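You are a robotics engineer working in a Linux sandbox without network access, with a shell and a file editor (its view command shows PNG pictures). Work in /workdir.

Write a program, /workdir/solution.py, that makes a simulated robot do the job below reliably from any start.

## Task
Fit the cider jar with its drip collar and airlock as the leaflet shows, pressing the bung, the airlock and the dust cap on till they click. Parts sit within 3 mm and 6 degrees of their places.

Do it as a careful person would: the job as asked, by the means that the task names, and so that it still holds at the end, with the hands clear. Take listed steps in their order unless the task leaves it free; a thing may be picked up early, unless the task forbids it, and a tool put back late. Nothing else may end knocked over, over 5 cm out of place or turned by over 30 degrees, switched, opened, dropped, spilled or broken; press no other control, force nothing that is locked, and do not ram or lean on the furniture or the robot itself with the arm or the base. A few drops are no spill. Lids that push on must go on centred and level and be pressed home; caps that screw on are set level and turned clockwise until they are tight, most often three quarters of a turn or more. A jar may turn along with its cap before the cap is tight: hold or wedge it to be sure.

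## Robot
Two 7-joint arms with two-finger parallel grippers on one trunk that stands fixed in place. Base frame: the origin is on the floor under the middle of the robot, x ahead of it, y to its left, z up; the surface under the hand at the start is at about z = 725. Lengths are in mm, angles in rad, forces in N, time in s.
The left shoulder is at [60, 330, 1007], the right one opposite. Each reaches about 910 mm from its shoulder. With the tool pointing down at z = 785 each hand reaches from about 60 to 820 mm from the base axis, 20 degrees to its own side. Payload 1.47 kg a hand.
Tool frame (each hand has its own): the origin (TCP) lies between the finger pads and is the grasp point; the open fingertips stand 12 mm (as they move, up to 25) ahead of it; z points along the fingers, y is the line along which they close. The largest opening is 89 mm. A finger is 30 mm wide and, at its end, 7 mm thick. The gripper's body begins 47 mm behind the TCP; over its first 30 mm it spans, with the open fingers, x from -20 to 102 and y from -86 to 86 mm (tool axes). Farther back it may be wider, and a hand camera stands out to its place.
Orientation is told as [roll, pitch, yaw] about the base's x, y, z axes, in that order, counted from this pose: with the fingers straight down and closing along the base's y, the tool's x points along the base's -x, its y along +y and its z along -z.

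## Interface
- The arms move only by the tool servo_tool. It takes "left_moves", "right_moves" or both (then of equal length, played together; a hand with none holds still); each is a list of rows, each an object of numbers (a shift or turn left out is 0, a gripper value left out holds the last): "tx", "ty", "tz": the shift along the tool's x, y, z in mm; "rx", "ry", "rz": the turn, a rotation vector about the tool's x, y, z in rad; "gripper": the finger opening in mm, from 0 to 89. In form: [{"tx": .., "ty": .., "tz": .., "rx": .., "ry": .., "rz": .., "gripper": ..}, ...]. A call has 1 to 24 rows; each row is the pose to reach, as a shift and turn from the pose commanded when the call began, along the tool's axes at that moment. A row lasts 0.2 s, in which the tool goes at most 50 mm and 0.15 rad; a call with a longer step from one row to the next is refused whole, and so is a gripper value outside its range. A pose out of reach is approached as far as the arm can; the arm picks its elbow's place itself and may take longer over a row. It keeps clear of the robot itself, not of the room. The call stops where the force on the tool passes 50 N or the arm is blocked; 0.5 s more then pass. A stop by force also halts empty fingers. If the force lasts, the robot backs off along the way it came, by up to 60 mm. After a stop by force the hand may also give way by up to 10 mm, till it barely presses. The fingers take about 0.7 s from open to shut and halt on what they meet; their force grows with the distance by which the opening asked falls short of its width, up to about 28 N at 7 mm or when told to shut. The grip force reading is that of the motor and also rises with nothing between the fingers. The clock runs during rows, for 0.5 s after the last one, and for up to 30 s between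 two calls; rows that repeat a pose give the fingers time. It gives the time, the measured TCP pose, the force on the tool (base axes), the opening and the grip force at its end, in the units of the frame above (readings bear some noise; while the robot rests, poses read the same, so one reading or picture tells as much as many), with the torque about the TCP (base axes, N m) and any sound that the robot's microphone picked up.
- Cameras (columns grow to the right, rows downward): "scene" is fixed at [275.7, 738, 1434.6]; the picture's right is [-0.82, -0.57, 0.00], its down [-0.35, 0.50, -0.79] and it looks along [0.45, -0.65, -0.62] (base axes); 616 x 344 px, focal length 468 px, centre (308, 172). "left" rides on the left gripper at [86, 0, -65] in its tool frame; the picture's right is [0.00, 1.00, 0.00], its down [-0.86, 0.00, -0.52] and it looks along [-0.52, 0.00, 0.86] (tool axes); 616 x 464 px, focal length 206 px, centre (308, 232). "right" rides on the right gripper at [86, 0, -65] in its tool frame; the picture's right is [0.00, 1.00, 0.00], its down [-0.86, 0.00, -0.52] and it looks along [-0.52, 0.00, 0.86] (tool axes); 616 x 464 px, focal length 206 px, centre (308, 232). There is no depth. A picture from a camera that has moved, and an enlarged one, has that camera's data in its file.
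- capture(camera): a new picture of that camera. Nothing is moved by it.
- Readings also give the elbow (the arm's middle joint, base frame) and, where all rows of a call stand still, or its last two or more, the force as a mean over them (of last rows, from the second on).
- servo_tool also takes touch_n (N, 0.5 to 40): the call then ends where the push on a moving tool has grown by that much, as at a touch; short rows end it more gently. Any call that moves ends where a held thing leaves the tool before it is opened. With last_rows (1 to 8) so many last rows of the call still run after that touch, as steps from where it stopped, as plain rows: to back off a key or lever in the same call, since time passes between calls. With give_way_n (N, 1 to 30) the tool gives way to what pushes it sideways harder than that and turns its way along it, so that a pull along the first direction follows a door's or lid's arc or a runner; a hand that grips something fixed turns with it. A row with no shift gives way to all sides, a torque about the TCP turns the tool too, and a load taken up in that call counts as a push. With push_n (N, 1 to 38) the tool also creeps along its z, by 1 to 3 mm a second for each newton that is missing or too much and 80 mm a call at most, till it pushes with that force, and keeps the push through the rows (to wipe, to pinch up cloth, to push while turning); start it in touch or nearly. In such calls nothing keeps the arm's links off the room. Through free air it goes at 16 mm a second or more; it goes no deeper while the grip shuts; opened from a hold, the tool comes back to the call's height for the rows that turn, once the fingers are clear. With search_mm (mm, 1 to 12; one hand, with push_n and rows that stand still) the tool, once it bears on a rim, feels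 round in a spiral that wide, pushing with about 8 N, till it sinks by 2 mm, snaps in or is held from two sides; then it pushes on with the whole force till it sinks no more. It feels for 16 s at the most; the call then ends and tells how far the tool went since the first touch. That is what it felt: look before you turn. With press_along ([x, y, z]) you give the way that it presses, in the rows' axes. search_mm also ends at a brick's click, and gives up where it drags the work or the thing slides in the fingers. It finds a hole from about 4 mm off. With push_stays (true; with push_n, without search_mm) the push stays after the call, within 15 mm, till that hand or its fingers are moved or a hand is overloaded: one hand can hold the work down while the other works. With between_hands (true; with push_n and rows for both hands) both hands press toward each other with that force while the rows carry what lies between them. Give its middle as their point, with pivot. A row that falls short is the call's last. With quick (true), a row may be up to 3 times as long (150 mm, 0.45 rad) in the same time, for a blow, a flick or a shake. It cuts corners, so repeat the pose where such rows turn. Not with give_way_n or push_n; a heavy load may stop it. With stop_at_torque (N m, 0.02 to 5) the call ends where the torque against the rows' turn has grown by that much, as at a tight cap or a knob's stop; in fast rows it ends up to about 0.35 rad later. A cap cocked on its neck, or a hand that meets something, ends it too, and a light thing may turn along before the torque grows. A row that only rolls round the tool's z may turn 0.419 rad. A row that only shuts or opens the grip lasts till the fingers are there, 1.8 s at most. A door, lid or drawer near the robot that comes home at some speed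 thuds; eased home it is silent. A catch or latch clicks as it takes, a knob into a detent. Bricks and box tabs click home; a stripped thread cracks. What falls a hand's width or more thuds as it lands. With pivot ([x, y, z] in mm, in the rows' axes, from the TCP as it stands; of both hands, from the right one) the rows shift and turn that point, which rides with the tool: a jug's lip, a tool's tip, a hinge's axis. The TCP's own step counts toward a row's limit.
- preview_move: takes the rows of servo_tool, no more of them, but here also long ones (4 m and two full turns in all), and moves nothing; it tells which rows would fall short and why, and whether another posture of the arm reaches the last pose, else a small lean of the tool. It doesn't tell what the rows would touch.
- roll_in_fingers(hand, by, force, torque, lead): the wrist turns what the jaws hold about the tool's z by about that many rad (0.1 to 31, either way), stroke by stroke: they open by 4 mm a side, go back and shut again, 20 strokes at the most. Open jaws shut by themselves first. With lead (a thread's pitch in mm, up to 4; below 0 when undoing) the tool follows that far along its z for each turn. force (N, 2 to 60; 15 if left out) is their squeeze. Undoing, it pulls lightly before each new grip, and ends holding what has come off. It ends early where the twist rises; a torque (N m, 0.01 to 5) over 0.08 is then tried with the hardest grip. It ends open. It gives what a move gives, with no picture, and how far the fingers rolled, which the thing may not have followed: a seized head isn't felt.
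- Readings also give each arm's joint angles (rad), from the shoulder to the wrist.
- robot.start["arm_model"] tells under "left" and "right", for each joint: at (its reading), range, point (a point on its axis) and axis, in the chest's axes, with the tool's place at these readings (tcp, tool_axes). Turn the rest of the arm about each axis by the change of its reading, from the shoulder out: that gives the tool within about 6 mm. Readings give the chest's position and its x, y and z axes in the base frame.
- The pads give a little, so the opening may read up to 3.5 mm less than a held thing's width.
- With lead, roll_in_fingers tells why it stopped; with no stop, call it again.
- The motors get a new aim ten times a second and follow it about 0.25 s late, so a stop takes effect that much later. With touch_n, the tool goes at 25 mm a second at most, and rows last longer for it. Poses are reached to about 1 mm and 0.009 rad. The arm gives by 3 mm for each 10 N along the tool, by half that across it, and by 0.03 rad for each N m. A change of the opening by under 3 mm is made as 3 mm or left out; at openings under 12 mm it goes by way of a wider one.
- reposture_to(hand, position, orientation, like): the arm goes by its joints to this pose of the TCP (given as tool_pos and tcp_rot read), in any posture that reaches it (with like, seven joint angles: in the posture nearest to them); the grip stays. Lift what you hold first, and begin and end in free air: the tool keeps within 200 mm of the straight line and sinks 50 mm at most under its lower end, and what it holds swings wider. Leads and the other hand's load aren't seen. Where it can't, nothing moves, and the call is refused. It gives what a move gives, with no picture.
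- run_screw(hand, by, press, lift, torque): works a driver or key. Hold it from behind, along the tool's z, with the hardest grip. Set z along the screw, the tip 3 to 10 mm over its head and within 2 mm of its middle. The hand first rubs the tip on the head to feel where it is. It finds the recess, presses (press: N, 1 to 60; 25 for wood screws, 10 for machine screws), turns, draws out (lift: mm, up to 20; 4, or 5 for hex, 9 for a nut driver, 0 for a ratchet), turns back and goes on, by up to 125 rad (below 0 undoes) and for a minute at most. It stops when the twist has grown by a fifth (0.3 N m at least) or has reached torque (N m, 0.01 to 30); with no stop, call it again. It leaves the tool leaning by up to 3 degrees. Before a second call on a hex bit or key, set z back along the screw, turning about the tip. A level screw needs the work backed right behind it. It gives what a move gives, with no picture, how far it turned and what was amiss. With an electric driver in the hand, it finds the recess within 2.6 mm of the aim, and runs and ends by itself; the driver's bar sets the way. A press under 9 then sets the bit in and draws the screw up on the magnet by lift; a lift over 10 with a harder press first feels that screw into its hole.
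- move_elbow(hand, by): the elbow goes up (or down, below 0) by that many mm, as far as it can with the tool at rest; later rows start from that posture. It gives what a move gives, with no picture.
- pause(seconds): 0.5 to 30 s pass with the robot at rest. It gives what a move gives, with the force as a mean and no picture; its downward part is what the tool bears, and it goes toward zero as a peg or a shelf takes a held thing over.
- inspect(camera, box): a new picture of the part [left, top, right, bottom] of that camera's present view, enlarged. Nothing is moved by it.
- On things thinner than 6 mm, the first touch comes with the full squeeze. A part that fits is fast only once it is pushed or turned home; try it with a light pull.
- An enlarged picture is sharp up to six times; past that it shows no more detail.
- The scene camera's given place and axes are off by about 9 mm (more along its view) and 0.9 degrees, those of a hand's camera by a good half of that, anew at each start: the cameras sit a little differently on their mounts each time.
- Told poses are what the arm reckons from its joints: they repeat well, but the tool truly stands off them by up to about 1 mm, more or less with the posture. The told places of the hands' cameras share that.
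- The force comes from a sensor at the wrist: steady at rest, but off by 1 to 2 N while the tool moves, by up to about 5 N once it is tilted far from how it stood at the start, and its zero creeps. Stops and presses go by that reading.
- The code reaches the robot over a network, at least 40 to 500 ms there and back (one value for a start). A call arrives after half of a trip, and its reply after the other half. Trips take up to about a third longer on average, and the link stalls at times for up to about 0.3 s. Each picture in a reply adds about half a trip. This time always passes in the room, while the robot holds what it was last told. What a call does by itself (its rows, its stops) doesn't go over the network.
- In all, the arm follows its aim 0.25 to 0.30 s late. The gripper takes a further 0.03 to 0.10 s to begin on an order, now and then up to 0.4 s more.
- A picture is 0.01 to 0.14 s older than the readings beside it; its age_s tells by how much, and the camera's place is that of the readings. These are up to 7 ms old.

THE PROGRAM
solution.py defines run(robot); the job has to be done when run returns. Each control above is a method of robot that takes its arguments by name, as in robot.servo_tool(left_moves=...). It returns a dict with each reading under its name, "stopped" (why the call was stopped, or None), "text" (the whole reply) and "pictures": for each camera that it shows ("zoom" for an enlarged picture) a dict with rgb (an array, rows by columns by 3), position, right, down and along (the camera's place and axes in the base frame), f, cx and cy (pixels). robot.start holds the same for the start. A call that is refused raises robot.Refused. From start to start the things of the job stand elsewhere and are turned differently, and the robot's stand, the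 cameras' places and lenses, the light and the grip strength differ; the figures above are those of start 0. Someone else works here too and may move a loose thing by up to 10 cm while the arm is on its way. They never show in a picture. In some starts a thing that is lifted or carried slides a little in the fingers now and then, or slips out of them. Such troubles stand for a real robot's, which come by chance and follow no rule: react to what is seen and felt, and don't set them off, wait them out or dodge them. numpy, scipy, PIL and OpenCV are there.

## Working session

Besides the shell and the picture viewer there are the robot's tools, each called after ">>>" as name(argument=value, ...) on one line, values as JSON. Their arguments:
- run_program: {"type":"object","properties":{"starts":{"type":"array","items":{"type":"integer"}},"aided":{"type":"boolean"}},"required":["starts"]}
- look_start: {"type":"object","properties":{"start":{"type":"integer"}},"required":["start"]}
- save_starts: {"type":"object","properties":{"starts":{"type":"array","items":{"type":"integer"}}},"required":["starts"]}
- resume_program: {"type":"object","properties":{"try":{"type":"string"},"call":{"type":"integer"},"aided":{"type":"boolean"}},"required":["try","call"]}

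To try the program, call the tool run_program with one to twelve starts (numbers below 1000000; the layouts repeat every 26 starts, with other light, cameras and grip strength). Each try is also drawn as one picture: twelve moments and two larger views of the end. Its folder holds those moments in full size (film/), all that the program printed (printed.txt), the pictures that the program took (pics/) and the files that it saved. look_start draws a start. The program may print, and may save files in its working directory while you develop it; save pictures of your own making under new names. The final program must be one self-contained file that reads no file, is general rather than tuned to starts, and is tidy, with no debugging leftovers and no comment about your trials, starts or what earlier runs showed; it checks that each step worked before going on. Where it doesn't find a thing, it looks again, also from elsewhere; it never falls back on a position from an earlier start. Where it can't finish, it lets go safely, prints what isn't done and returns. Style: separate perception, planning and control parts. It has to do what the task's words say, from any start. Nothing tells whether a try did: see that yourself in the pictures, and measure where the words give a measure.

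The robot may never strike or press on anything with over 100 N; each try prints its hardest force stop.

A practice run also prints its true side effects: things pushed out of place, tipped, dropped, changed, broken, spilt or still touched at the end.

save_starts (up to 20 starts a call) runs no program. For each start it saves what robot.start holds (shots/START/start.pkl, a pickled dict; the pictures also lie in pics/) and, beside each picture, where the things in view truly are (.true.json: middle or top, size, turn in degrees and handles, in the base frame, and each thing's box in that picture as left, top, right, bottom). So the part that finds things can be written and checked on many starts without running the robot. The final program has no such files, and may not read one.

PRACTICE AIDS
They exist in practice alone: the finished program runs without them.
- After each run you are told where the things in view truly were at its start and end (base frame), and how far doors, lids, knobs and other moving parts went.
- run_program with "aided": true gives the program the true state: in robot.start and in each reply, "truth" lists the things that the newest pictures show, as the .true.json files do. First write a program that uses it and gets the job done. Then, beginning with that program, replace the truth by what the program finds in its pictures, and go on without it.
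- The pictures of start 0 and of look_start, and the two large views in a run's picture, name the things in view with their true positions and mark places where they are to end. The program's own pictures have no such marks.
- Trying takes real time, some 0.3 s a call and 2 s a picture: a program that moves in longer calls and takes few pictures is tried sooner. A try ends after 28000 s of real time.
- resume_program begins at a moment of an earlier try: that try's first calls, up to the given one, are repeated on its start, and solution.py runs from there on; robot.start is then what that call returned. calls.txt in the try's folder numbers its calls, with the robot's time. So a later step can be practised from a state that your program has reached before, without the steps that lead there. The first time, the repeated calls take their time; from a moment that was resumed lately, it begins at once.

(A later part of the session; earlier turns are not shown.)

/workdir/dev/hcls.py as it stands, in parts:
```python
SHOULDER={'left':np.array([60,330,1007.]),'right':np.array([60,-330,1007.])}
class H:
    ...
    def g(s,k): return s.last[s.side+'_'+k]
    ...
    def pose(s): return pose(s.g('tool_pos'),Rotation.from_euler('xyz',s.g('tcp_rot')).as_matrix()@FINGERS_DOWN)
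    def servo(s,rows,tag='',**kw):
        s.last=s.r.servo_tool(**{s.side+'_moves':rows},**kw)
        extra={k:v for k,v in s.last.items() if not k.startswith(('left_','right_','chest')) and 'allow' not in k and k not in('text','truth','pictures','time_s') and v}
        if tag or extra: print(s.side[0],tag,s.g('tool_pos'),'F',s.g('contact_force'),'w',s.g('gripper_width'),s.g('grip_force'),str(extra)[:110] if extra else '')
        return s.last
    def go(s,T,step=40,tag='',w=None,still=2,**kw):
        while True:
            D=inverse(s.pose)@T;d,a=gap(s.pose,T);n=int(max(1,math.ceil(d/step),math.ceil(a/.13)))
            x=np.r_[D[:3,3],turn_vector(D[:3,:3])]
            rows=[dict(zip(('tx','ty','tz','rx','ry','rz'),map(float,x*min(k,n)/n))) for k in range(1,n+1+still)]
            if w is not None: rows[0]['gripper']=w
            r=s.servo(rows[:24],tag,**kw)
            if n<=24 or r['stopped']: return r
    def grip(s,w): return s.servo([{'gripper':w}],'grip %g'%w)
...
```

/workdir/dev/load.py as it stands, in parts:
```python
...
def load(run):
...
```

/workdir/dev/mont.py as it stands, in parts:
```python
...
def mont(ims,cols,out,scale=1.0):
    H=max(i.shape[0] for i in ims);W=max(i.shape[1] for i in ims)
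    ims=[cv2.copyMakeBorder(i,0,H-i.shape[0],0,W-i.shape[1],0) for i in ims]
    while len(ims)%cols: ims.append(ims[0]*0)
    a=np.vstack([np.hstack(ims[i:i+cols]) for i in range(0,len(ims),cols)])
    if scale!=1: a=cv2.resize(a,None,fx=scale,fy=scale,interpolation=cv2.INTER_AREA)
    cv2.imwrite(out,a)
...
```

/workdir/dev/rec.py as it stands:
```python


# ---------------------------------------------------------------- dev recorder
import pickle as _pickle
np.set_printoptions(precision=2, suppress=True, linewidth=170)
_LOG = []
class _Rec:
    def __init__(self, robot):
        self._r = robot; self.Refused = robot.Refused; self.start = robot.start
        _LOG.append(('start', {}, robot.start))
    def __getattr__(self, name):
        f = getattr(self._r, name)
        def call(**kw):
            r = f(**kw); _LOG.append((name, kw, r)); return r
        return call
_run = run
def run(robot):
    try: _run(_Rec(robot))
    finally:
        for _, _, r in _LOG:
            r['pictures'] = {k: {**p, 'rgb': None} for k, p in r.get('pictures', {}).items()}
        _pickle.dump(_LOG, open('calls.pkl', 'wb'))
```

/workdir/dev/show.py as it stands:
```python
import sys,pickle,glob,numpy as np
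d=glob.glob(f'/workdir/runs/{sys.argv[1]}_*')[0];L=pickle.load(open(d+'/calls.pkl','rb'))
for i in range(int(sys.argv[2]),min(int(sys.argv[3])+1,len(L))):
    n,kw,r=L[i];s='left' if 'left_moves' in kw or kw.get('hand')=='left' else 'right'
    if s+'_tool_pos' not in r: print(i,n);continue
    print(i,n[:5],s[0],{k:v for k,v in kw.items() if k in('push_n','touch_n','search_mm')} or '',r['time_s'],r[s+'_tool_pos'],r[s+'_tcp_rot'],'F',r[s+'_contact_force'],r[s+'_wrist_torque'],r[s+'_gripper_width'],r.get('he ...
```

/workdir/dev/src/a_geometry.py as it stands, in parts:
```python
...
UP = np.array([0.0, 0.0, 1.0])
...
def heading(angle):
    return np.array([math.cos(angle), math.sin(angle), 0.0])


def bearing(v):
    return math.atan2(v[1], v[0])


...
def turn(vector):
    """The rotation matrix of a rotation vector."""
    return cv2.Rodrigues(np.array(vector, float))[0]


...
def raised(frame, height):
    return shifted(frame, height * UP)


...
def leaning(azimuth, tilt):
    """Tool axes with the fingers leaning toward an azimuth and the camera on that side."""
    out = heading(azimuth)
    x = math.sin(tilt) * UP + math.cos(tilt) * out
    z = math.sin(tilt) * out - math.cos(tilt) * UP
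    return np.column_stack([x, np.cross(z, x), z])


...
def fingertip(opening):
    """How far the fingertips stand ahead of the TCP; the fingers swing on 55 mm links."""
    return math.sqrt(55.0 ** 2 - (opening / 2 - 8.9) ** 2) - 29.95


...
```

```bash
cd /workdir; cat > dev/exp5.py <<'E'
def truth(robot):
    r=robot.capture(camera='scene');print('   truth',[(t['name'][:4],t['centre'][2],t['tilt']) for t in r['truth']][:6])
def run(robot):
    h=H(robot,'right');h.servo([{}]);P=h.pose;az=bearing(np.array([476,131,0])-SHOULDER['right'])
    h.servo([{'gripper':58}]);h.go(raised(P,40));h.servo([{'gripper':0}])
    c=np.array([474.0,131.5,968])+np.array([.8,.8,0])
    G=pose(c+UP*(15+6)-heading(az)*16,leaning(az,np.pi/2));h.go(raised(G,40));h.go(G);h.go(G)
    h.go(raised(G,-15),step=2,touch_n=2)
    h.servo([{'tx':-5.*min(k,3)} for k in range(1,6)],'fast')
    truth(robot);h.go(G)
    # taps with the vertical tool
    h.go(raised(G,40));G=pose(c+UP*(fingertip(0)+5),leaning(az,0));h.go(raised(G,30));h.go(G)
    h.go(raised(G,-15),step=2,touch_n=2);Z=h.pose
    for v in (4,8,12,16):
        h.go(raised(Z,v*2-v/2));r=h.servo([{'tz':v*min(k,2.)} for k in range(1,5)],'tap %d'%v)
        if r.get('heard'): break
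    h.go(raised(h.pose,30));truth(robot)
E
cat dev/src/a_geometry.py dev/src/b_fit.py dev/hcls.py dev/exp5.py dev/rec.py > solution.py
```

```text
(no output)
```

>>> resume_program(try="011_start14", call=177, aided=true)

```text
start 14: the program ran to its end; ended at 288 s after 23 calls; force stops 0; side effects: none; picture: runs/017_start14/film.png
truly, at the start (base frame, mm): cider jar middle [476.0, 131.0, 807.0], turned 151.0 degrees; drip collar middle [481.0, 299.0, 733.0], turned 105.0 degrees; float middle [676.0, 48.0, 745.0], turned -24.0 degrees; bung middle [504.0, 443.0, 742.0], turned 8.0 degrees; airlock middle [553.0, -151.0, 743.0], turned -110.0 degrees; dust cap middle [515.0, -43.0, 732.0], turned 53.0 degrees
truly, at the end (base frame, mm): cider jar middle [476.0, 131.0, 807.0], turned 151.0 degrees; drip collar middle [475.0, 131.0, 871.0], turned 83.0 degrees; float middle [475.0, 132.0, 928.0], turned -16.0 degrees; bung middle [476.0, 131.0, 888.0], turned -35.0 degrees; airlock middle [476.0, 131.0, 918.0], turned -135.0 degrees; dust cap middle [476.0, 132.0, 956.0], turned 67.0 degrees; airlock holder middle [690.0, -40.0, 739.0], turned -90.0 degrees; leaflet middle [802.0, 425.0, 858.0], turned -87.0 degrees
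r  [464.3, 120.2, 984.0] F [-0.1, 0.1, -0.4] w 0.0 21.2 {'stopped': "stopped in row 5 (right hand): the force on the tool changed by as much as was asked; the command
r fast [463.8, 119.7, 982.5] F [-3.8, -3.0, 18.9] w 0.0 22.3 {'heard': 'snap'}
   truth [('cide', 807.0, 0), ('drip', 871.0, 0), ('floa', 932.0, 0), ('bung', 892.0, 0), ('airl', 922.0, 0), ('dust', 960.0, 0)]
r  [464.4, 120.9, 979.7] F [0.3, 0.6, 4.5] w 0.0 21.7 {'heard': 'pop'}
r  [463.7, 120.6, 1024.3] F [0.2, 0.1, -1.2] w 0.0 22.9 {'heard': 'snap'}
r  [474.9, 131.9, 988.9] F [0.1, 0.3, 0.3] w 0.0 22.4 {'stopped': "stopped in row 7 (right hand): the force on the tool changed by as much as was asked; the command
r tap 4 [474.3, 132.4, 988.7] F [-0.7, 0.5, 2.5] w 0.0 22.1 
r tap 8 [475.4, 131.8, 988.7] F [-1.4, -1.6, 6.9] w 0.0 22.5 
r tap 12 [474.8, 132.9, 988.4] F [-1.8, -2.0, 14.0] w 0.0 22.0 {'heard': 'pop'}
   truth [('cide', 807.0, 0), ('drip', 871.0, 0), ('floa', 928.0, 1), ('bung', 888.0, 1), ('airl', 918.0, 1), ('dust', 956.0, 1)]
```

```bash
cd /workdir; python3 dev/show.py 017 6 12 | cut -c1-170; python3 -c "
import pickle;L=pickle.load(open('runs/017_start14/calls.pkl','rb'));print(L[10][1])"; cat > dev/exp5.py <<'E'
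def truth(robot):
    r=robot.capture(camera='scene');print('   truth',[(t['name'][:4],t['centre'],t['tilt']) for t in r['truth']][:6:3])
def run(robot):
    h=H(robot,'right');h.servo([{}]);P=h.pose;az=bearing(np.array([476,131,0])-SHOULDER['right'])
    d=dict(zip(('tx','ty','tz'),map(float,-1.5*h.pose[2,:3])))
    for k in range(20):
        r=h.servo([d]*3)
        if h.g('contact_force')[2]>20 or r.get('heard'): break
    for k in range(14):
        r=h.servo([{'ty':1.0}]*3,'side');print('    M',np.array(h.g('wrist_torque'))+np.cross(h.pose[:3,3]-(476,131,885),h.g('contact_force'))/1000)
        if r.get('heard'): break
    truth(robot)
E
cat dev/src/a_geometry.py dev/src/b_fit.py dev/hcls.py dev/exp5.py dev/rec.py > solution.py
```

```text
6 servo r  262.4 [464.7, 121.0, 988.6] [1.852, 1.569, -0.457] F [0.1, 0.0, -1.2] [0.12, -0.13, 0.0] 0.0  
7 servo r  263.8 [464.1, 120.2, 988.9] [-2.176, 1.566, 1.806] F [0.0, 0.2, -1.0] [0.11, -0.11, -0.02] 0.0  
8 servo r {'touch_n': 2} 265.4 [464.3, 120.2, 984.0] [-2.187, 1.565, 1.796] F [-0.1, 0.1, -0.4] [0.13, -0.13, -0.02] 0.0  stopped in row 5 (right hand): the force on the 
9 servo r  267.2 [463.8, 119.7, 982.5] [-3.07, 1.55, 0.915] F [-3.8, -3.0, 18.9] [0.11, -0.09, 0.0] 0.0 snap 
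10 capture
11 servo r  268.8 [464.4, 120.9, 979.7] [-0.177, 1.555, -2.485] F [0.3, 0.6, 4.5] [0.24, -0.23, -0.02] 0.0 pop 
12 servo r  270.3 [463.7, 120.6, 1024.3] [0.849, 1.562, -1.459] F [0.2, 0.1, -1.2] [0.13, -0.13, 0.01] 0.0 snap 
{'camera': 'scene'}
```

>>> resume_program(try="011_start14", call=177, aided=true)

```text
start 14: the program ran to its end; ended at 269 s after 13 calls; force stops 0; side effects: cj cap is still touched; picture: runs/018_start14/film.png
truly, at the start (base frame, mm): cider jar middle [476.0, 131.0, 807.0], turned 151.0 degrees; drip collar middle [481.0, 299.0, 733.0], turned 105.0 degrees; float middle [676.0, 48.0, 745.0], turned -24.0 degrees; bung middle [504.0, 443.0, 742.0], turned 8.0 degrees; airlock middle [553.0, -151.0, 743.0], turned -110.0 degrees; dust cap middle [515.0, -43.0, 732.0], turned 53.0 degrees
truly, at the end (base frame, mm): cider jar middle [476.0, 131.0, 808.0], turned 151.0 degrees; drip collar middle [476.0, 131.0, 871.0], turned 83.0 degrees; float middle [476.0, 132.0, 928.0], turned -15.0 degrees; bung middle [476.0, 131.0, 888.0], turned -34.0 degrees; airlock middle [476.0, 131.0, 918.0], turned -134.0 degrees; dust cap middle [477.0, 131.0, 956.0], turned 68.0 degrees; airlock holder middle [690.0, -40.0, 739.0], turned -90.0 degrees; leaflet middle [802.0, 425.0, 858.0], turned -87.0 degrees
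r  [476.9, 133.6, 983.9] F [-1.2, -2.6, 11.5] w 43.5 27.7 {'heard': 'snap'}
r side [477.1, 133.5, 983.9] F [-2.6, -2.2, 11.4] w 43.5 27.8 
    M [ 0.04 -0.23  0.02]
r side [477.0, 133.4, 983.8] F [-2.7, -1.0, 11.3] w 43.5 27.4 
    M [-0.07 -0.28  0.06]
r side [477.0, 133.4, 983.8] F [-2.6, -1.0, 11.3] w 43.5 27.5 
    M [-0.1  -0.3   0.05]
r side [477.8, 132.8, 979.8] F [-2.1, 0.8, 6.6] w 43.5 27.6 {'heard': 'pop'}
    M [-0.06 -0.07 -0.05]
   truth [('cide', [476.0, 131.0, 807.0], 0), ('bung', [476.0, 131.0, 888.0], 1)]
```

```bash
cd /workdir; cat > dev/mom.py <<'E'
import sys,pickle,glob,numpy as np
np.set_printoptions(precision=2,suppress=True)
def go(run,a,b,s,z=892):
    d=glob.glob(f'/workdir/runs/{run}_*')[0];L=pickle.load(open(d+'/calls.pkl','rb'));print(run)
    F0=np.array(L[a][2][s+'_contact_force']);T0=np.array(L[a][2][s+'_wrist_torque'])
    for i in range(a+1,min(b+1,len(L))):
        n,kw,r=L[i]
        if s+'_tool_pos' not in r: continue
        F=np.array(r[s+'_contact_force'])-F0;T=np.array(r[s+'_wrist_torque'])-T0;p=np.array(r[s+'_tool_pos'])
        M=T+np.cross(p-(476,131,z),F)/1000
        if np.linalg.norm(F)>6 or r.get('heard'): print('  ',i,F,M,'|M|',round(np.hypot(*M[:2]),2),r.get('heard') or '')
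go('011',176,179,'right');go('011',111,117,'right');go('012',6,20,'right');go('013',12,26,'right');go('014',5,17,'left');go('015',6,16,'right');go('017',7,11,'right');go('018',1,13,'right')
E
python3 dev/mom.py
```

```text
011
   178 [-0.4 -1.2  8.4] [ 0.07 -0.02 -0.  ] |M| 0.07 
   179 [-0.8 -1.7  6.6] [ 0.11 -0.12 -0.03] |M| 0.16 snap, pop
011
   114 [-1.3 -2.1 13.8] [-0.1   0.05 -0.  ] |M| 0.12 
   115 [-0.5 -0.7 16. ] [-0.21  0.17  0.  ] |M| 0.27 snap
012
   12 [-1.4 -1.3  6.1] [ 0.09 -0.11  0.  ] |M| 0.14 
   13 [-1.6 -1.8  7.2] [ 0.14 -0.09  0.  ] |M| 0.16 
   14 [-2.1 -1.2  8.4] [ 0.08 -0.14  0.  ] |M| 0.16 
   15 [-2.2 -2.3  9.8] [ 0.14 -0.11  0.01] |M| 0.18 
   16 [-2.1 -2.2  9.9] [ 0.12 -0.08  0.01] |M| 0.15 
   17 [-2.5 -2.  11. ] [ 0.14 -0.12  0.01] |M| 0.19 
   18 [-1.1  0.1  7.6] [-0.05 -0.03 -0.03] |M| 0.06 snap, pop
   19 [-0.2 -0.2  8.4] [-0.03  0.04 -0.02] |M| 0.05 snap
   20 [-1.6 -0.4 10. ] [-0.03 -0.07 -0.02] |M| 0.07 
013Traceback (most recent call last):
  File "/workdir/dev/mom.py", line 12, in <module>
    go('011',176,179,'right');go('011',111,117,'right');go('012',6,20,'right');go('013',12,26,'right');go('014',5,17,'left');go('015',6,16,'right');go('017',7,11,'right');go('018',1,13,'right')
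                                                                               ~~^^^^^^^^^^^^^^^^^^^^^
  File "/workdir/dev/mom.py", line 5, in go
    F0=np.array(L[a][2][s+'_contact_force']);T0=np.array(L[a][2][s+'_wrist_torque'])
                ~~~~~~~^^^^^^^^^^^^^^^^^^^^
KeyError: 'right_contact_force'
```

```bash
cd /workdir; sed -i "s/^go('011',176.*/go('013',11,26,'right');go('014',5,17,'left');go('015',6,16,'right');go('017',7,11,'right');go('018',1,13,'right')/" dev/mom.py; sed -i "s/    F0=/    while s+'_contact_force' not in L[a][2]: a-=1\n    F0=/" dev/mom.py; python3 dev/mom.py
```

```text
013
   16 [-1.6 -2.1  8. ] [ 0.15 -0.09  0.01] |M| 0.17 
   17 [-2.6 -3.2 10.7] [ 0.24 -0.22  0.02] |M| 0.32 
   18 [-1.8 -2.8 12.8] [ 0.16 -0.13  0.02] |M| 0.21 
   19 [-4.  -4.9 15.6] [ 0.32 -0.31  0.03] |M| 0.44 
   20 [-3.2 -4.6 18. ] [ 0.28 -0.25  0.03] |M| 0.37 
   21 [-3.8 -5.4 20.6] [ 0.32 -0.29  0.03] |M| 0.43 
   22 [-4.4 -4.9 22.7] [ 0.29 -0.27  0.02] |M| 0.4 
   23 [-4.8 -5.4 25.3] [ 0.3  -0.25  0.02] |M| 0.39 
   24 [-5.4 -6.2 27.9] [ 0.35 -0.3   0.04] |M| 0.46 
014
   9 [-2.4  1.3  5.4] [-0.07 -0.03 -0.02] |M| 0.07 
   10 [-4.4  2.4 10.9] [-0.1  -0.02 -0.01] |M| 0.1 
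   11 [-5.5  1.9 15.4] [-0.06  0.    0.01] |M| 0.06 
   12 [-8.   3.2 20.7] [-0.11 -0.02  0.02] |M| 0.11 
   13 [-10.2   4.2  25.7] [-0.08 -0.01  0.02] |M| 0.08 
   14 [-12.5   5.2  30.8] [-0.07 -0.03  0.02] |M| 0.07 
   15 [-14.8   6.7  36.5] [-0.13  0.    0.01] |M| 0.13 
   16 [-15.6   6.3  41. ] [-0.13  0.06  0.01] |M| 0.14 
015
   11 [-0.7 -0.3  6.4] [-0.01 -0.02 -0.01] |M| 0.02 
   12 [-1.2 -0.8  8.7] [ 0.04 -0.06 -0.  ] |M| 0.07 
   13 [-1.2 -0.7 10.2] [ 0.03 -0.06 -0.01] |M| 0.07 
   14 [-1.8 -1.1 11.7] [-0.01 -0.04 -0.02] |M| 0.04 snap
017
   9 [-3.8 -3.2 19.9] [ 0.06 -0.08  0.02] |M| 0.1 snap
   11 [0.3 0.4 5.5] [ 0.04 -0.03 -0.  ] |M| 0.05 pop
018
   5 [ 0.2 -0.4  7.4] [ 0.03  0.01 -0.  ] |M| 0.03 
   6 [-1.2 -1.5  8.8] [ 0.1  -0.1  -0.01] |M| 0.14 
   7 [-0.3 -1.2  9.7] [ 0.11 -0.02 -0.  ] |M| 0.11 
   8 [-1.3 -2.5 11.3] [ 0.13 -0.14  0.  ] |M| 0.19 snap
   9 [-2.7 -2.1 11.2] [ 0.07 -0.26  0.01] |M| 0.27 
   10 [-2.8 -0.9 11.1] [-0.03 -0.31  0.05] |M| 0.31 
   11 [-2.7 -0.9 11.1] [-0.06 -0.33  0.04] |M| 0.33 
   12 [-2.2  0.9  6.4] [-0.01 -0.1  -0.06] |M| 0.1 pop
```

```bash
cd /workdir; sed -n 184,188p runs/018_start14/calls.txt; cat > dev/exp5.py <<'E'
F0=np.array([.2,.3,-.4]);T0=np.array([-.03,0,0])
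def run(robot):
    h=H(robot,'right');h.servo([{}]*2)
    def wrench():
        F=np.array(h.g('mean force'))-F0;return F,np.array(h.g('wrist_torque'))-T0+np.cross(h.pose[:3,3]-(476,131,892),F)/1000
    def step(d,w=(0,0,0),say=True):
        A=h.pose[:3,:3];row=dict(zip(('tx','ty','tz','rx','ry','rz'),map(float,np.r_[np.array(d)@A,np.array(w)@A])))
        r=h.servo([row]*3);F,M=wrench()
        if say or r.get('heard'): print('  ',h.pose[:3,3],F,M)
        return r.get('heard')
    def null(fz):
        for k in range(8):
            F,M=wrench()
            if step(np.clip(np.r_[F[:2]*.35,(F[2]-fz)*.5],-2.5,2.5),say=k==7): return True
    for k in range(3): robot.pause(seconds=5)
    if null(1): return
    print('side')
    for k in range(16):
        if step((-.5,-.5,0),say=k%2): return
    if null(22): return
    print('side2')
    for k in range(16):
        if step((.7,-.7,0),say=k%2): return
E
cat dev/src/a_geometry.py dev/src/b_fit.py dev/hcls.py dev/exp5.py dev/rec.py > solution.py
```

```text
184 261.9 s servo_tool
185 263.2 s servo_tool
186 264.5 s servo_tool
187 265.9 s servo_tool
188 267.2 s servo_tool
```

>>> resume_program(try="018_start14", call=185, aided=true)

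```text
start 14: the program ran to its end; ended at 292 s after 12 calls; force stops 0; side effects: cj cap is still touched; picture: runs/019_start14/film.png
truly, at the start (base frame, mm): cider jar middle [476.0, 131.0, 807.0], turned 151.0 degrees; drip collar middle [481.0, 299.0, 733.0], turned 105.0 degrees; float middle [676.0, 48.0, 745.0], turned -24.0 degrees; bung middle [504.0, 443.0, 742.0], turned 8.0 degrees; airlock middle [553.0, -151.0, 743.0], turned -110.0 degrees; dust cap middle [515.0, -43.0, 732.0], turned 53.0 degrees
truly, at the end (base frame, mm): cider jar middle [476.0, 131.0, 807.0], turned 151.0 degrees; drip collar middle [475.0, 131.0, 871.0], turned 83.0 degrees; float middle [475.0, 132.0, 931.0], turned -14.0 degrees; bung middle [476.0, 131.0, 891.0], turned -34.0 degrees; airlock middle [476.0, 131.0, 921.0], turned -134.0 degrees; dust cap middle [475.0, 131.0, 959.0], turned 68.0 degrees; airlock holder middle [690.0, -40.0, 739.0], turned -90.0 degrees; leaflet middle [802.0, 425.0, 858.0], turned -87.0 degrees
r  [476.2, 134.1, 982.4] F [-1.4, 0.8, -1.1] w 43.5 27.6 {'heard': 'pop'}
   [476.2 134.1 982.4] [-0.48  0.06 -0.26] [ 0.06  0.1  -0.01]
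```

```bash
cd /workdir; python3 dev/show.py 019 4 12 | cut -c1-150; cat > dev/exp5.py <<'E'
F0=np.array([.2,.3,-.4]);T0=np.array([-.03,0,0])
def run(robot):
    h=H(robot,'right');h.servo([{}]*2);az=bearing(np.array([476,131,0])-SHOULDER['right'])
    def wrench():
        F=np.array(h.g('mean force'))-F0;return F,np.array(h.g('wrist_torque'))-T0+np.cross(h.pose[:3,3]-(476,131,892),F)/1000
    def step(d,w=(0,0,0),say=True):
        A=h.pose[:3,:3];row=dict(zip(('tx','ty','tz','rx','ry','rz'),map(float,np.r_[np.array(d)@A,np.array(w)@A])))
        r=h.servo([row]*3);F,M=wrench()
        if say or r.get('heard'): print('  ',h.pose[:3,3],F,M)
        return r.get('heard')
    h.grip(58);h.go(raised(h.pose,40));h.grip(10)
    for k in range(2): print(robot.pause(seconds=30).get('heard'))
    c=np.array([474.0,131.5,967])+np.array([.8,.8,0])
    G=pose(c+UP*(fingertip(10)+6),leaning(az,0));h.go(G);h.go(G)
    h.go(raised(G,-15),step=2,touch_n=2)
    for k in range(30):
        if step((0,0,-1.5),say=k%3==0): return
        if wrench()[0][2]>35: break
    for k in range(30):
        if step((0,0,1.5),say=k%3==0): return
        if wrench()[0][2]<.5: break
E
cat dev/src/a_geometry.py dev/src/b_fit.py dev/hcls.py dev/exp5.py dev/rec.py > solution.py
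```

```text
4 pause r  281.3 [476.9, 133.7, 983.7] [0.003, 0.461, -2.306] F [-1.2, -2.6, 11.4] [-0.19, -0.04, 0.04] 43.5  
5 servo r  282.6 [476.9, 133.6, 983.7] [0.002, 0.461, -2.306] F [-0.1, -1.0, 8.6] [-0.11, -0.09, 0.02] 43.5  
6 servo r  284.0 [476.9, 133.4, 983.7] [-0.002, 0.461, -2.307] F [0.8, 1.3, 4.8] [0.05, -0.11, 0.0] 43.5  
7 servo r  285.3 [476.7, 133.5, 983.7] [-0.004, 0.459, -2.309] F [1.8, 1.5, 2.7] [0.11, -0.04, 0.03] 43.5  
8 servo r  286.6 [476.8, 133.7, 983.7] [-0.005, 0.455, -2.309] F [1.0, 0.6, 2.1] [0.08, 0.0, 0.05] 43.5  
9 servo r  288.0 [477.0, 133.5, 983.7] [-0.009, 0.455, -2.309] F [-0.1, 2.0, 0.3] [0.13, 0.03, 0.04] 43.5  
10 servo r  289.3 [476.9, 133.7, 983.7] [-0.007, 0.454, -2.309] F [-0.1, 0.9, -0.1] [0.12, 0.08, 0.05] 43.5  
11 servo r  290.6 [476.9, 133.9, 983.7] [-0.008, 0.452, -2.309] F [0.0, 0.2, -0.3] [0.19, 0.19, 0.04] 43.5  
12 servo r  292.0 [476.2, 134.1, 982.4] [0.004, 0.453, -2.302] F [-1.4, 0.8, -1.1] [0.04, 0.14, -0.01] 43.5 pop 
```

>>> resume_program(try="018_start14", call=185, aided=true)

```text
start 14: the program ran to its end; ended at 352 s after 22 calls; force stops 0; side effects: cj cap is still touched; picture: runs/020_start14/film.png
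truly, at the start (base frame, mm): cider jar middle [476.0, 131.0, 807.0], turned 151.0 degrees; drip collar middle [481.0, 299.0, 733.0], turned 105.0 degrees; float middle [676.0, 48.0, 745.0], turned -24.0 degrees; bung middle [504.0, 443.0, 742.0], turned 8.0 degrees; airlock middle [553.0, -151.0, 743.0], turned -110.0 degrees; dust cap middle [515.0, -43.0, 732.0], turned 53.0 degrees
truly, at the end (base frame, mm): cider jar middle [476.0, 131.0, 807.0], turned 151.0 degrees; drip collar middle [475.0, 131.0, 871.0], turned 83.0 degrees; float middle [475.0, 132.0, 928.0], turned -15.0 degrees; bung middle [476.0, 131.0, 888.0], turned -35.0 degrees; airlock middle [476.0, 131.0, 917.0], turned -134.0 degrees; dust cap middle [476.0, 132.0, 956.0], turned 68.0 degrees; airlock holder middle [690.0, -40.0, 739.0], turned -90.0 degrees; leaflet middle [802.0, 425.0, 858.0], turned -87.0 degrees
r grip 58 [477.3, 133.8, 983.6] F [0.1, 0.2, -0.5] w 57.9 0.0 
r grip 10 [477.1, 133.4, 1014.5] F [0.1, 0.3, -0.4] w 9.9 0.1 
None
None
r  [475.4, 132.4, 993.0] F [0.0, 0.2, 0.6] w 9.9 0.0 {'stopped': "stopped in row 5 (right hand): the force on the tool changed by as much as was asked; the command
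   [475.4 132.5 993. ] [-0.22 -0.19  2.05] [ 0.02 -0.03  0.01]
   [475.4 132.7 992.8] [-1.58 -2.19  8.53] [ 0.16 -0.09  0.  ]
   [475.4 132.7 992.7] [-1.22 -1.16 13.02] [ 0.06 -0.06  0.  ]
   [475.4 132.8 992.6] [-2.57 -2.68 19.17] [ 0.15 -0.12 -0.  ]
r  [475.7, 133.3, 988.4] F [-1.9, -1.6, 18.9] w 9.9 0.1 {'heard': 'pop'}
   [475.7 133.3 988.4] [-2.22 -1.94 19.34] [ 0.03 -0.06 -0.04]
```

```bash
cd /workdir; cat > dev/exp5.py <<'E'
F0=np.array([.1,.2,-1.4]);T0=np.array([.13,-.11,-.02])
def run(robot):
    h=H(robot,'right');h.servo([{}]*2);az=bearing(np.array([476,131,0])-SHOULDER['right'])
    def wrench():
        F=np.array(h.g('mean force'))-F0;return F,np.array(h.g('wrist_torque'))-T0+np.cross(h.pose[:3,3]-(476,131,892),F)/1000
    def step(d,w=(0,0,0),say=True):
        A=h.pose[:3,:3];row=dict(zip(('tx','ty','tz','rx','ry','rz'),map(float,np.r_[np.array(d)@A,np.array(w)@A])))
        r=h.servo([row]*3);F,M=wrench()
        if say or r.get('heard'): print('  ',h.pose[:3,3],F,M,np.hypot(*M[:2]).round(2))
        return r.get('heard')
    for k in range(20):
        if step(-heading(az)*.5): return
E
cat dev/src/a_geometry.py dev/src/b_fit.py dev/hcls.py dev/exp5.py dev/rec.py > solution.py
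```

```text
(no output)
```

>>> resume_program(try="011_start14", call=115, aided=true)

```text
start 14: the program ran to its end; ended at 194 s after 21 calls; force stops 0; side effects: cj lock is still touched; picture: runs/021_start14/film.png
truly, at the start (base frame, mm): cider jar middle [476.0, 131.0, 807.0], turned 151.0 degrees; drip collar middle [481.0, 299.0, 733.0], turned 105.0 degrees; float middle [676.0, 48.0, 745.0], turned -24.0 degrees; bung middle [504.0, 443.0, 742.0], turned 8.0 degrees; airlock middle [553.0, -151.0, 743.0], turned -110.0 degrees; dust cap middle [515.0, -43.0, 732.0], turned 53.0 degrees
truly, at the end (base frame, mm): cider jar middle [473.0, 129.0, 807.0], turned 151.0 degrees; drip collar middle [473.0, 129.0, 871.0], turned 83.0 degrees; float middle [676.0, 48.0, 745.0], turned -24.0 degrees; bung middle [473.0, 129.0, 892.0], turned -34.0 degrees; airlock middle [473.0, 128.0, 922.0], turned -133.0 degrees; dust cap middle [515.0, -43.0, 732.0], turned 53.0 degrees; airlock holder middle [690.0, -40.0, 739.0], turned -90.0 degrees; leaflet middle [802.0, 425.0, 858.0], turned -87.0 degrees
   [468.4 124.3 939.8] [-0.27 -1.41 16.46] [-0.16  0.17  0.01] 0.24
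   [468.5 124.4 939.8] [ 1.19  0.79 15.83] [-0.04  0.04  0.  ] 0.06
   [468.5 124.4 939.8] [ 1.31  0.85 15.79] [-0.  0.  0.] 0.0
   [468.5 124.4 939.7] [ 3.    2.44 15.32] [-0.06  0.05 -0.04] 0.07
   [468.5 124.4 939.8] [ 3.04  2.42 15.26] [ 0.04 -0.03  0.01] 0.05
   [468.4 124.3 939.7] [ 4.8   3.99 14.62] [-0.05  0.05 -0.01] 0.07
   [468.3 124.3 939.7] [ 5.07  4.13 14.36] [-0.36  0.37 -0.02] 0.52
   [468.4 124.3 939.8] [ 4.98  5.41 14.45] [ 0.07 -0.03 -0.02] 0.08
   [468.2 124.  939.7] [ 6.49  6.52 14.04] [-0.55  0.48  0.02] 0.73
   [468.1 123.9 939.6] [ 6.17  6.24 14.14] [-0.02  0.03  0.02] 0.03
   [467.5 123.6 939.5] [ 6.85  7.   12.76] [-0.35  0.31  0.03] 0.47
   [467.3 123.3 939.4] [ 6.9   6.97 13.03] [-0.13  0.11  0.03] 0.17
   [467.1 122.9 939.3] [ 6.9   7.05 12.98] [-0.62  0.54 -0.02] 0.82
   [466.7 122.5 939.3] [ 7.69  7.6  12.58] [-0.04  0.08  0.01] 0.09
   [466.3 122.1 939.1] [ 6.91  7.02 12.9 ] [-0.58  0.51  0.02] 0.77
   [466.1 121.8 939. ] [ 7.1   7.16 12.42] [-0.17  0.18  0.02] 0.25
   [465.9 121.2 938.7] [ 6.86  6.87 12.67] [-0.64  0.55 -0.01] 0.85
   [465.8 121.1 938.6] [ 6.85  6.91 12.47] [-0.02  0.04  0.05] 0.04
   [464.7 120.4 938.9] [ 7.67  7.47 12.33] [-0.09  0.1   0.01] 0.13
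   [464.3 119.9 938.6] [ 6.6   6.32 12.48] [-0.53  0.52  0.01] 0.75
```

```bash
cd /workdir; cat > dev/exp5.py <<'E'
def run(robot):
    h=H(robot,'right');h.servo([{}]*2);az=bearing(np.array([476,131,0])-SHOULDER['right'])
    def wrench():
        F=np.array(h.g('mean force'))-F0;T=np.array(h.g('wrist_torque'))-T0
        return F,T+np.cross(h.pose[:3,3]-(474.8,132.3,892),F)/1000,T+np.cross(h.pose[:3,3]-(474.8,132.3,960),F)/1000
    def step(d,w=(0,0,0),say=True):
        A=h.pose[:3,:3];row=dict(zip(('tx','ty','tz','rx','ry','rz'),map(float,np.r_[np.array(d)@A,np.array(w)@A])))
        r=h.servo([row]*3);F,M,C=wrench()
        if say or r.get('heard'): print('  ',h.pose[:3,3],F,M,C)
        return r.get('heard')
    h.grip(58);h.go(raised(h.pose,40));h.grip(0)
    c=np.array([474.0,131.5,967])+np.array([.8,.8,0])
    A=turn(heading(az)*.25)@leaning(az,.7);k=np.array([[-14.6,s*6.6,fingertip(0)-.4] for s in(1,-1)])@A.T;k=k[k[:,2].argmin()]
    G=pose(c+UP*6-k,A);h.go(raised(G,20));h.go(G);h.go(G);h.servo([{}]*3);F0=np.array(h.g('mean force'));T0=np.array(h.g('wrist_torque'))
    h.go(raised(G,-15),step=2,touch_n=2)
    for k in range(30):
        if step((0,0,-2),say=k%2==0): return
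        if wrench()[0][2]>30: break
    print('side')
    for k in range(10):
        if step(heading(az+1.57)*1,say=k%2==0): return
E
cat dev/src/a_geometry.py dev/src/b_fit.py dev/hcls.py dev/exp5.py dev/rec.py > solution.py
```

```text
(no output)
```

>>> resume_program(try="018_start14", call=185, aided=true)

```text
start 14: the program ran to its end; ended at 283 s after 14 calls; force stops 0; side effects: cj cap is still touched; picture: runs/022_start14/film.png
truly, at the start (base frame, mm): cider jar middle [476.0, 131.0, 807.0], turned 151.0 degrees; drip collar middle [481.0, 299.0, 733.0], turned 105.0 degrees; float middle [676.0, 48.0, 745.0], turned -24.0 degrees; bung middle [504.0, 443.0, 742.0], turned 8.0 degrees; airlock middle [553.0, -151.0, 743.0], turned -110.0 degrees; dust cap middle [515.0, -43.0, 732.0], turned 53.0 degrees
truly, at the end (base frame, mm): cider jar middle [476.0, 131.0, 807.0], turned 151.0 degrees; drip collar middle [475.0, 131.0, 871.0], turned 83.0 degrees; float middle [475.0, 132.0, 929.0], turned -15.0 degrees; bung middle [476.0, 131.0, 888.0], turned -34.0 degrees; airlock middle [476.0, 131.0, 918.0], turned -134.0 degrees; dust cap middle [476.0, 131.0, 956.0], turned 68.0 degrees; airlock holder middle [690.0, -40.0, 739.0], turned -90.0 degrees; leaflet middle [802.0, 425.0, 858.0], turned -87.0 degrees
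r grip 58 [477.3, 133.8, 983.6] F [0.1, 0.2, -0.5] w 57.9 0.0 
r grip 0 [477.1, 133.4, 1014.5] F [0.1, 0.3, -0.5] w 0.0 22.4 
r  [472.6, 128.8, 996.2] F [0.1, -0.1, 0.1] w 0.0 23.3 {'stopped': "stopped in row 6 (right hand): the force on the tool changed by as much as was asked; the command
   [472.7 128.8 995.8] [-0.41 -0.42  2.51] [ 0.03 -0.04 -0.  ] [ 0.01 -0.01 -0.  ]
   [472.9 128.9 995.5] [-1.59 -1.38  6.55] [ 0.13 -0.12 -0.  ] [ 0.04 -0.01 -0.  ]
r  [473.0, 129.3, 991.6] F [-0.5, 0.2, 6.9] w 0.0 23.3 {'heard': 'pop'}
   [473.  129.3 991.6] [-1.   -0.64  7.74] [ 0.08 -0.08 -0.01] [ 0.04 -0.01 -0.01]
```

```bash
cd /workdir; cat > dev/exp5.py <<'E'
TILT=1.3
def run(robot):
    h=H(robot,'right');h.servo([{}]*2);az=bearing(np.array([476,131,0])-SHOULDER['right'])
    def wrench():
        F=np.array(h.g('mean force'))-F0;T=np.array(h.g('wrist_torque'))-T0
        return F,T+np.cross(h.pose[:3,3]-(474.8,132.3,892),F)/1000,T+np.cross(h.pose[:3,3]-(474.8,132.3,960),F)/1000
    def step(d,w=(0,0,0),say=True):
        A=h.pose[:3,:3];row=dict(zip(('tx','ty','tz','rx','ry','rz'),map(float,np.r_[np.array(d)@A,np.array(w)@A])))
        r=h.servo([row]*3);F,M,C=wrench()
        if say or r.get('heard'): print('  ',h.pose[2,3],F,M[:2],C[:2])
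        return r.get('heard')
    h.grip(58);h.go(raised(h.pose,40));h.grip(0)
    c=np.array([474.0,131.5,968])+np.array([.8,.8,0])
    A=turn(heading(az)*.2)@leaning(az,TILT);k=np.array([[-14.6,s*6.6,fingertip(0)-.4] for s in(1,-1)])@A.T;k=k[k[:,2].argmin()]
    G=pose(c+UP*6-k,A);h.go(raised(G,20));h.go(G);h.go(G);h.servo([{}]*3);F0=np.array(h.g('mean force'));T0=np.array(h.g('wrist_torque'))
    h.go(raised(G,-15),step=2,touch_n=2);step((0,0,0))
    for k in range(30):
        F=wrench()[0]
        if 'pop' in (step(np.r_[.2*F[:2],-1.5]) or ''): return
        if wrench()[0][2]>30: break
E
cat dev/src/a_geometry.py dev/src/b_fit.py dev/hcls.py dev/exp5.py dev/rec.py > solution.py
```

```text
(no output)
```

>>> resume_program(try="011_start14", call=177, aided=true)

```text
start 14: the program ran to its end; ended at 289 s after 26 calls; force stops 0; side effects: cj cap is still touched; picture: runs/023_start14/film.png
truly, at the start (base frame, mm): cider jar middle [476.0, 131.0, 807.0], turned 151.0 degrees; drip collar middle [481.0, 299.0, 733.0], turned 105.0 degrees; float middle [676.0, 48.0, 745.0], turned -24.0 degrees; bung middle [504.0, 443.0, 742.0], turned 8.0 degrees; airlock middle [553.0, -151.0, 743.0], turned -110.0 degrees; dust cap middle [515.0, -43.0, 732.0], turned 53.0 degrees
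truly, at the end (base frame, mm): cider jar middle [476.0, 131.0, 807.0], turned 151.0 degrees; drip collar middle [475.0, 131.0, 871.0], turned 83.0 degrees; float middle [475.0, 132.0, 932.0], turned -14.0 degrees; bung middle [476.0, 131.0, 892.0], turned -33.0 degrees; airlock middle [476.0, 131.0, 922.0], turned -133.0 degrees; dust cap middle [476.0, 131.0, 960.0], turned 69.0 degrees; airlock holder middle [690.0, -40.0, 739.0], turned -90.0 degrees; leaflet middle [802.0, 425.0, 858.0], turned -87.0 degrees
r grip 58 [477.2, 133.9, 985.1] F [0.3, 0.4, -0.2] w 57.9 0.1 
r grip 0 [476.6, 133.8, 1025.0] F [0.1, 0.2, -0.4] w 0.0 22.5 
r  [459.7, 119.8, 989.6] F [0.1, -0.1, 0.4] w 0.0 22.4 {'stopped': "stopped in row 6 (right hand): the force on the tool changed by as much as was asked; the command
   989.8 [-0.27 -0.28  1.15] [ 0.04 -0.03] [ 0.02 -0.01]
   989.3 [-0.3  -0.43  2.58] [ 0.06 -0.04] [ 0.03 -0.02]
   988.8 [-0.62 -0.56  4.35] [ 0.09 -0.08] [ 0.05 -0.03]
   988.6 [-0.85 -0.87  6.2 ] [ 0.1  -0.07] [ 0.04 -0.01]
   988.4 [-0.35  0.03  7.59] [ 0.02 -0.03] [ 0.02 -0.01]
   987.8 [-0.56 -0.53  9.59] [ 0.05 -0.01] [0.02 0.03]
r  [459.7, 119.6, 987.3] F [-0.3, -0.3, 9.3] w 0.0 22.8 {'heard': 'snap'}
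   987.3 [-0.68 -0.83 10.27] [ 0.12 -0.06] [ 0.06 -0.01]
   987.3 [-1.35 -1.45 12.15] [ 0.14 -0.08] [0.05 0.02]
   987.1 [-0.39 -0.48 14.49] [ 0.08 -0.01] [0.05 0.02]
   987.0 [-0.32 -0.75 15.98] [0.1 0. ] [0.05 0.02]
   986.9 [-0.48 -1.7  18.76] [ 0.18 -0.01] [0.07 0.02]
   986.9 [-0.55 -2.38 20.45] [0.22 0.01] [0.06 0.05]
   986.7 [ 0.29 -0.63 22.35] [0.09 0.08] [0.04 0.06]
   986.7 [-0.77 -1.91 24.2 ] [0.2 0. ] [0.07 0.06]
   986.5 [ 0.06 -1.17 26.44] [0.15 0.06] [0.07 0.06]
   986.4 [ 0.09 -1.36 28.3 ] [0.17 0.08] [0.08 0.07]
   986.4 [-0.08 -1.76 30.01] [0.19 0.07] [0.07 0.07]
```

>>> save_starts(starts=[26,53,80,107,134,161,188,215])

```text
shots/26: start.pkl, pics/000_scene.true.json, pics/000_right.true.json, pics/000_left.true.json
shots/53: start.pkl, pics/000_scene.true.json, pics/000_right.true.json, pics/000_left.true.json
shots/80: start.pkl, pics/000_scene.true.json, pics/000_right.true.json, pics/000_left.true.json
shots/107: start.pkl, pics/000_scene.true.json, pics/000_right.true.json, pics/000_left.true.json
shots/134: start.pkl, pics/000_scene.true.json, pics/000_right.true.json, pics/000_left.true.json
shots/161: start.pkl, pics/000_scene.true.json, pics/000_right.true.json, pics/000_left.true.json
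shots/188: start.pkl, pics/000_scene.true.json, pics/000_right.true.json, pics/000_left.true.json
shots/215: start.pkl, pics/000_scene.true.json, pics/000_right.true.json, pics/000_left.true.json
```

```bash
cd /workdir; cat > dev/t5.py <<'E'
import json,glob,pickle,numpy as np,cv2,sys
sys.path.insert(0,'dev');from mont import mont
def things(s):
    T={}
    for f in glob.glob(f'shots/{s}/pics/*.true.json'):
        for t in json.load(open(f))['things']: T[t['name']]=t
    return T
ims=[]
for s in (26,53,80,107,134,161,188,215):
    a,b=things(s),things(s%26);st=pickle.load(open(f'shots/{s}/start.pkl','rb'));s0=pickle.load(open(f'shots/{s%26}/start.pkl','rb'))
    print(s,s%26,[ (np.array(a[n]['centre'])-b[n]['centre']).tolist() for n in ('cider jar','airlock')],a['airlock']['yaw']-b['airlock']['yaw'],st['chest position'],st['left_tool_pos'],s0['left_tool_pos'])
    ims.append(st['pictures']['left']['rgb'][:,:,::-1])
mont(ims,4,'dev/a.png',0.7)
print({n:{tuple(things(s)[n]['size']) for s in range(26) if n in things(s)} for n in ('cider jar','drip collar','bung','airlock','float','dust cap','airlock holder','leaflet')})
print(json.dumps(st['arm_model'])[:900])
E
python3 dev/t5.py
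```

```text
26 0 [[0.0, 0.0, 0.0], [0.0, 0.0, 0.0]] 0.0 [-0.1, -0.1, 1007.0] [363.5, 145.3, 1116.6] [411.7, 210.8, 1056.4]
53 1 [[0.0, -1.0, 0.0], [0.0, 0.0, 0.0]] 0.0 [0.1, 0.0, 1007.0] [393.9, 325.0, 1040.9] [391.6, 247.0, 1062.9]
80 2 [[0.0, -1.0, 0.0], [0.0, 0.0, 0.0]] 0.0 [-0.1, -0.1, 1007.1] [414.4, 394.0, 1105.6] [473.7, 460.1, 1111.4]
107 3 [[0.0, 0.0, 0.0], [0.0, 0.0, 0.0]] 0.0 [-0.0, 0.1, 1007.0] [414.5, 269.8, 1077.0] [370.7, 277.7, 1073.3]
134 4 [[0.0, 0.0, 0.0], [0.0, 0.0, 0.0]] 0.0 [0.2, 0.0, 1007.1] [407.4, 219.4, 1067.0] [352.5, 170.3, 1112.0]
161 5 [[0.0, 0.0, 0.0], [0.0, 0.0, 0.0]] 0.0 [-0.0, -0.2, 1007.1] [414.5, 206.2, 1084.5] [314.0, 639.9, 1076.0]
188 6 [[0.0, 0.0, 0.0], [0.0, 0.0, 0.0]] 0.0 [0.0, 0.0, 1006.9] [432.1, 164.3, 1055.0] [434.7, 159.8, 1020.1]
215 7 [[0.0, 0.0, 0.0], [0.0, 0.0, 0.0]] 0.0 [-0.0, -0.1, 1007.0] [416.0, 202.3, 1081.9] [367.4, 135.2, 1103.5]
{'cider jar': {(152.0, 152.0, 165.0)}, 'drip collar': {(58.0, 58.0, 16.0)}, 'bung': {(37.0, 37.0, 34.0)}, 'airlock': {(37.0, 37.0, 85.0)}, 'float': {(25.0, 25.0, 40.0)}, 'dust cap': {(44.0, 44.0, 14.0)}, 'airlock holder': {(80.0, 80.0, 28.0)}, 'leaflet': set()}
{"left": {"at": [0.65781, -0.35203, -0.25639, 2.05198, -0.08814, 1.431, -2.71242], "range": [[-3.05433, 3.05433], [-2.02458, 2.05949], [-3.05433, 3.05433], [-0.05236, 3.15905], [-3.05433, 3.05433], [-1.65806, 3.10669], [-3.05433, 3.05433]], "point": [[60.0, 330.0, 0.0], [60.0, 330.0, 0.0], [-19.9, 391.8, 275.0], [25.9, 373.1, 292.5], [347.0, 233.9, 321.4], [347.0, 233.9, 321.4], [416.1, 202.2, 224.5]], "axis": [[0.0, 0.0, -1.0], [0.6114, 0.7913, 0.0], [0.2728, -0.2108, -0.9387], [0.4031, 0.911, -0.0874], [-0.9006, 0.4118, 0.1389], [0.4158, 0.9094, -0.0003], [-0.0002, 0.0004, 1.0]], "slides": [false, false, false, false, false, false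, false], "tcp": [416.2, 202.1, 74.7], "tool_axes": [[-1.0, -0.0003, -0.0002], [-0.0003, 1.0, -0.0005], [0.0002, -0.0004, -1.0]]}, "right": {"at": [1.39015, -0.55903, -0.77423, 2.00259, -0.38118, 1.56085, -2.43927], "range": [[-3.05433, 3.05433], [-2.02458, 2.
```

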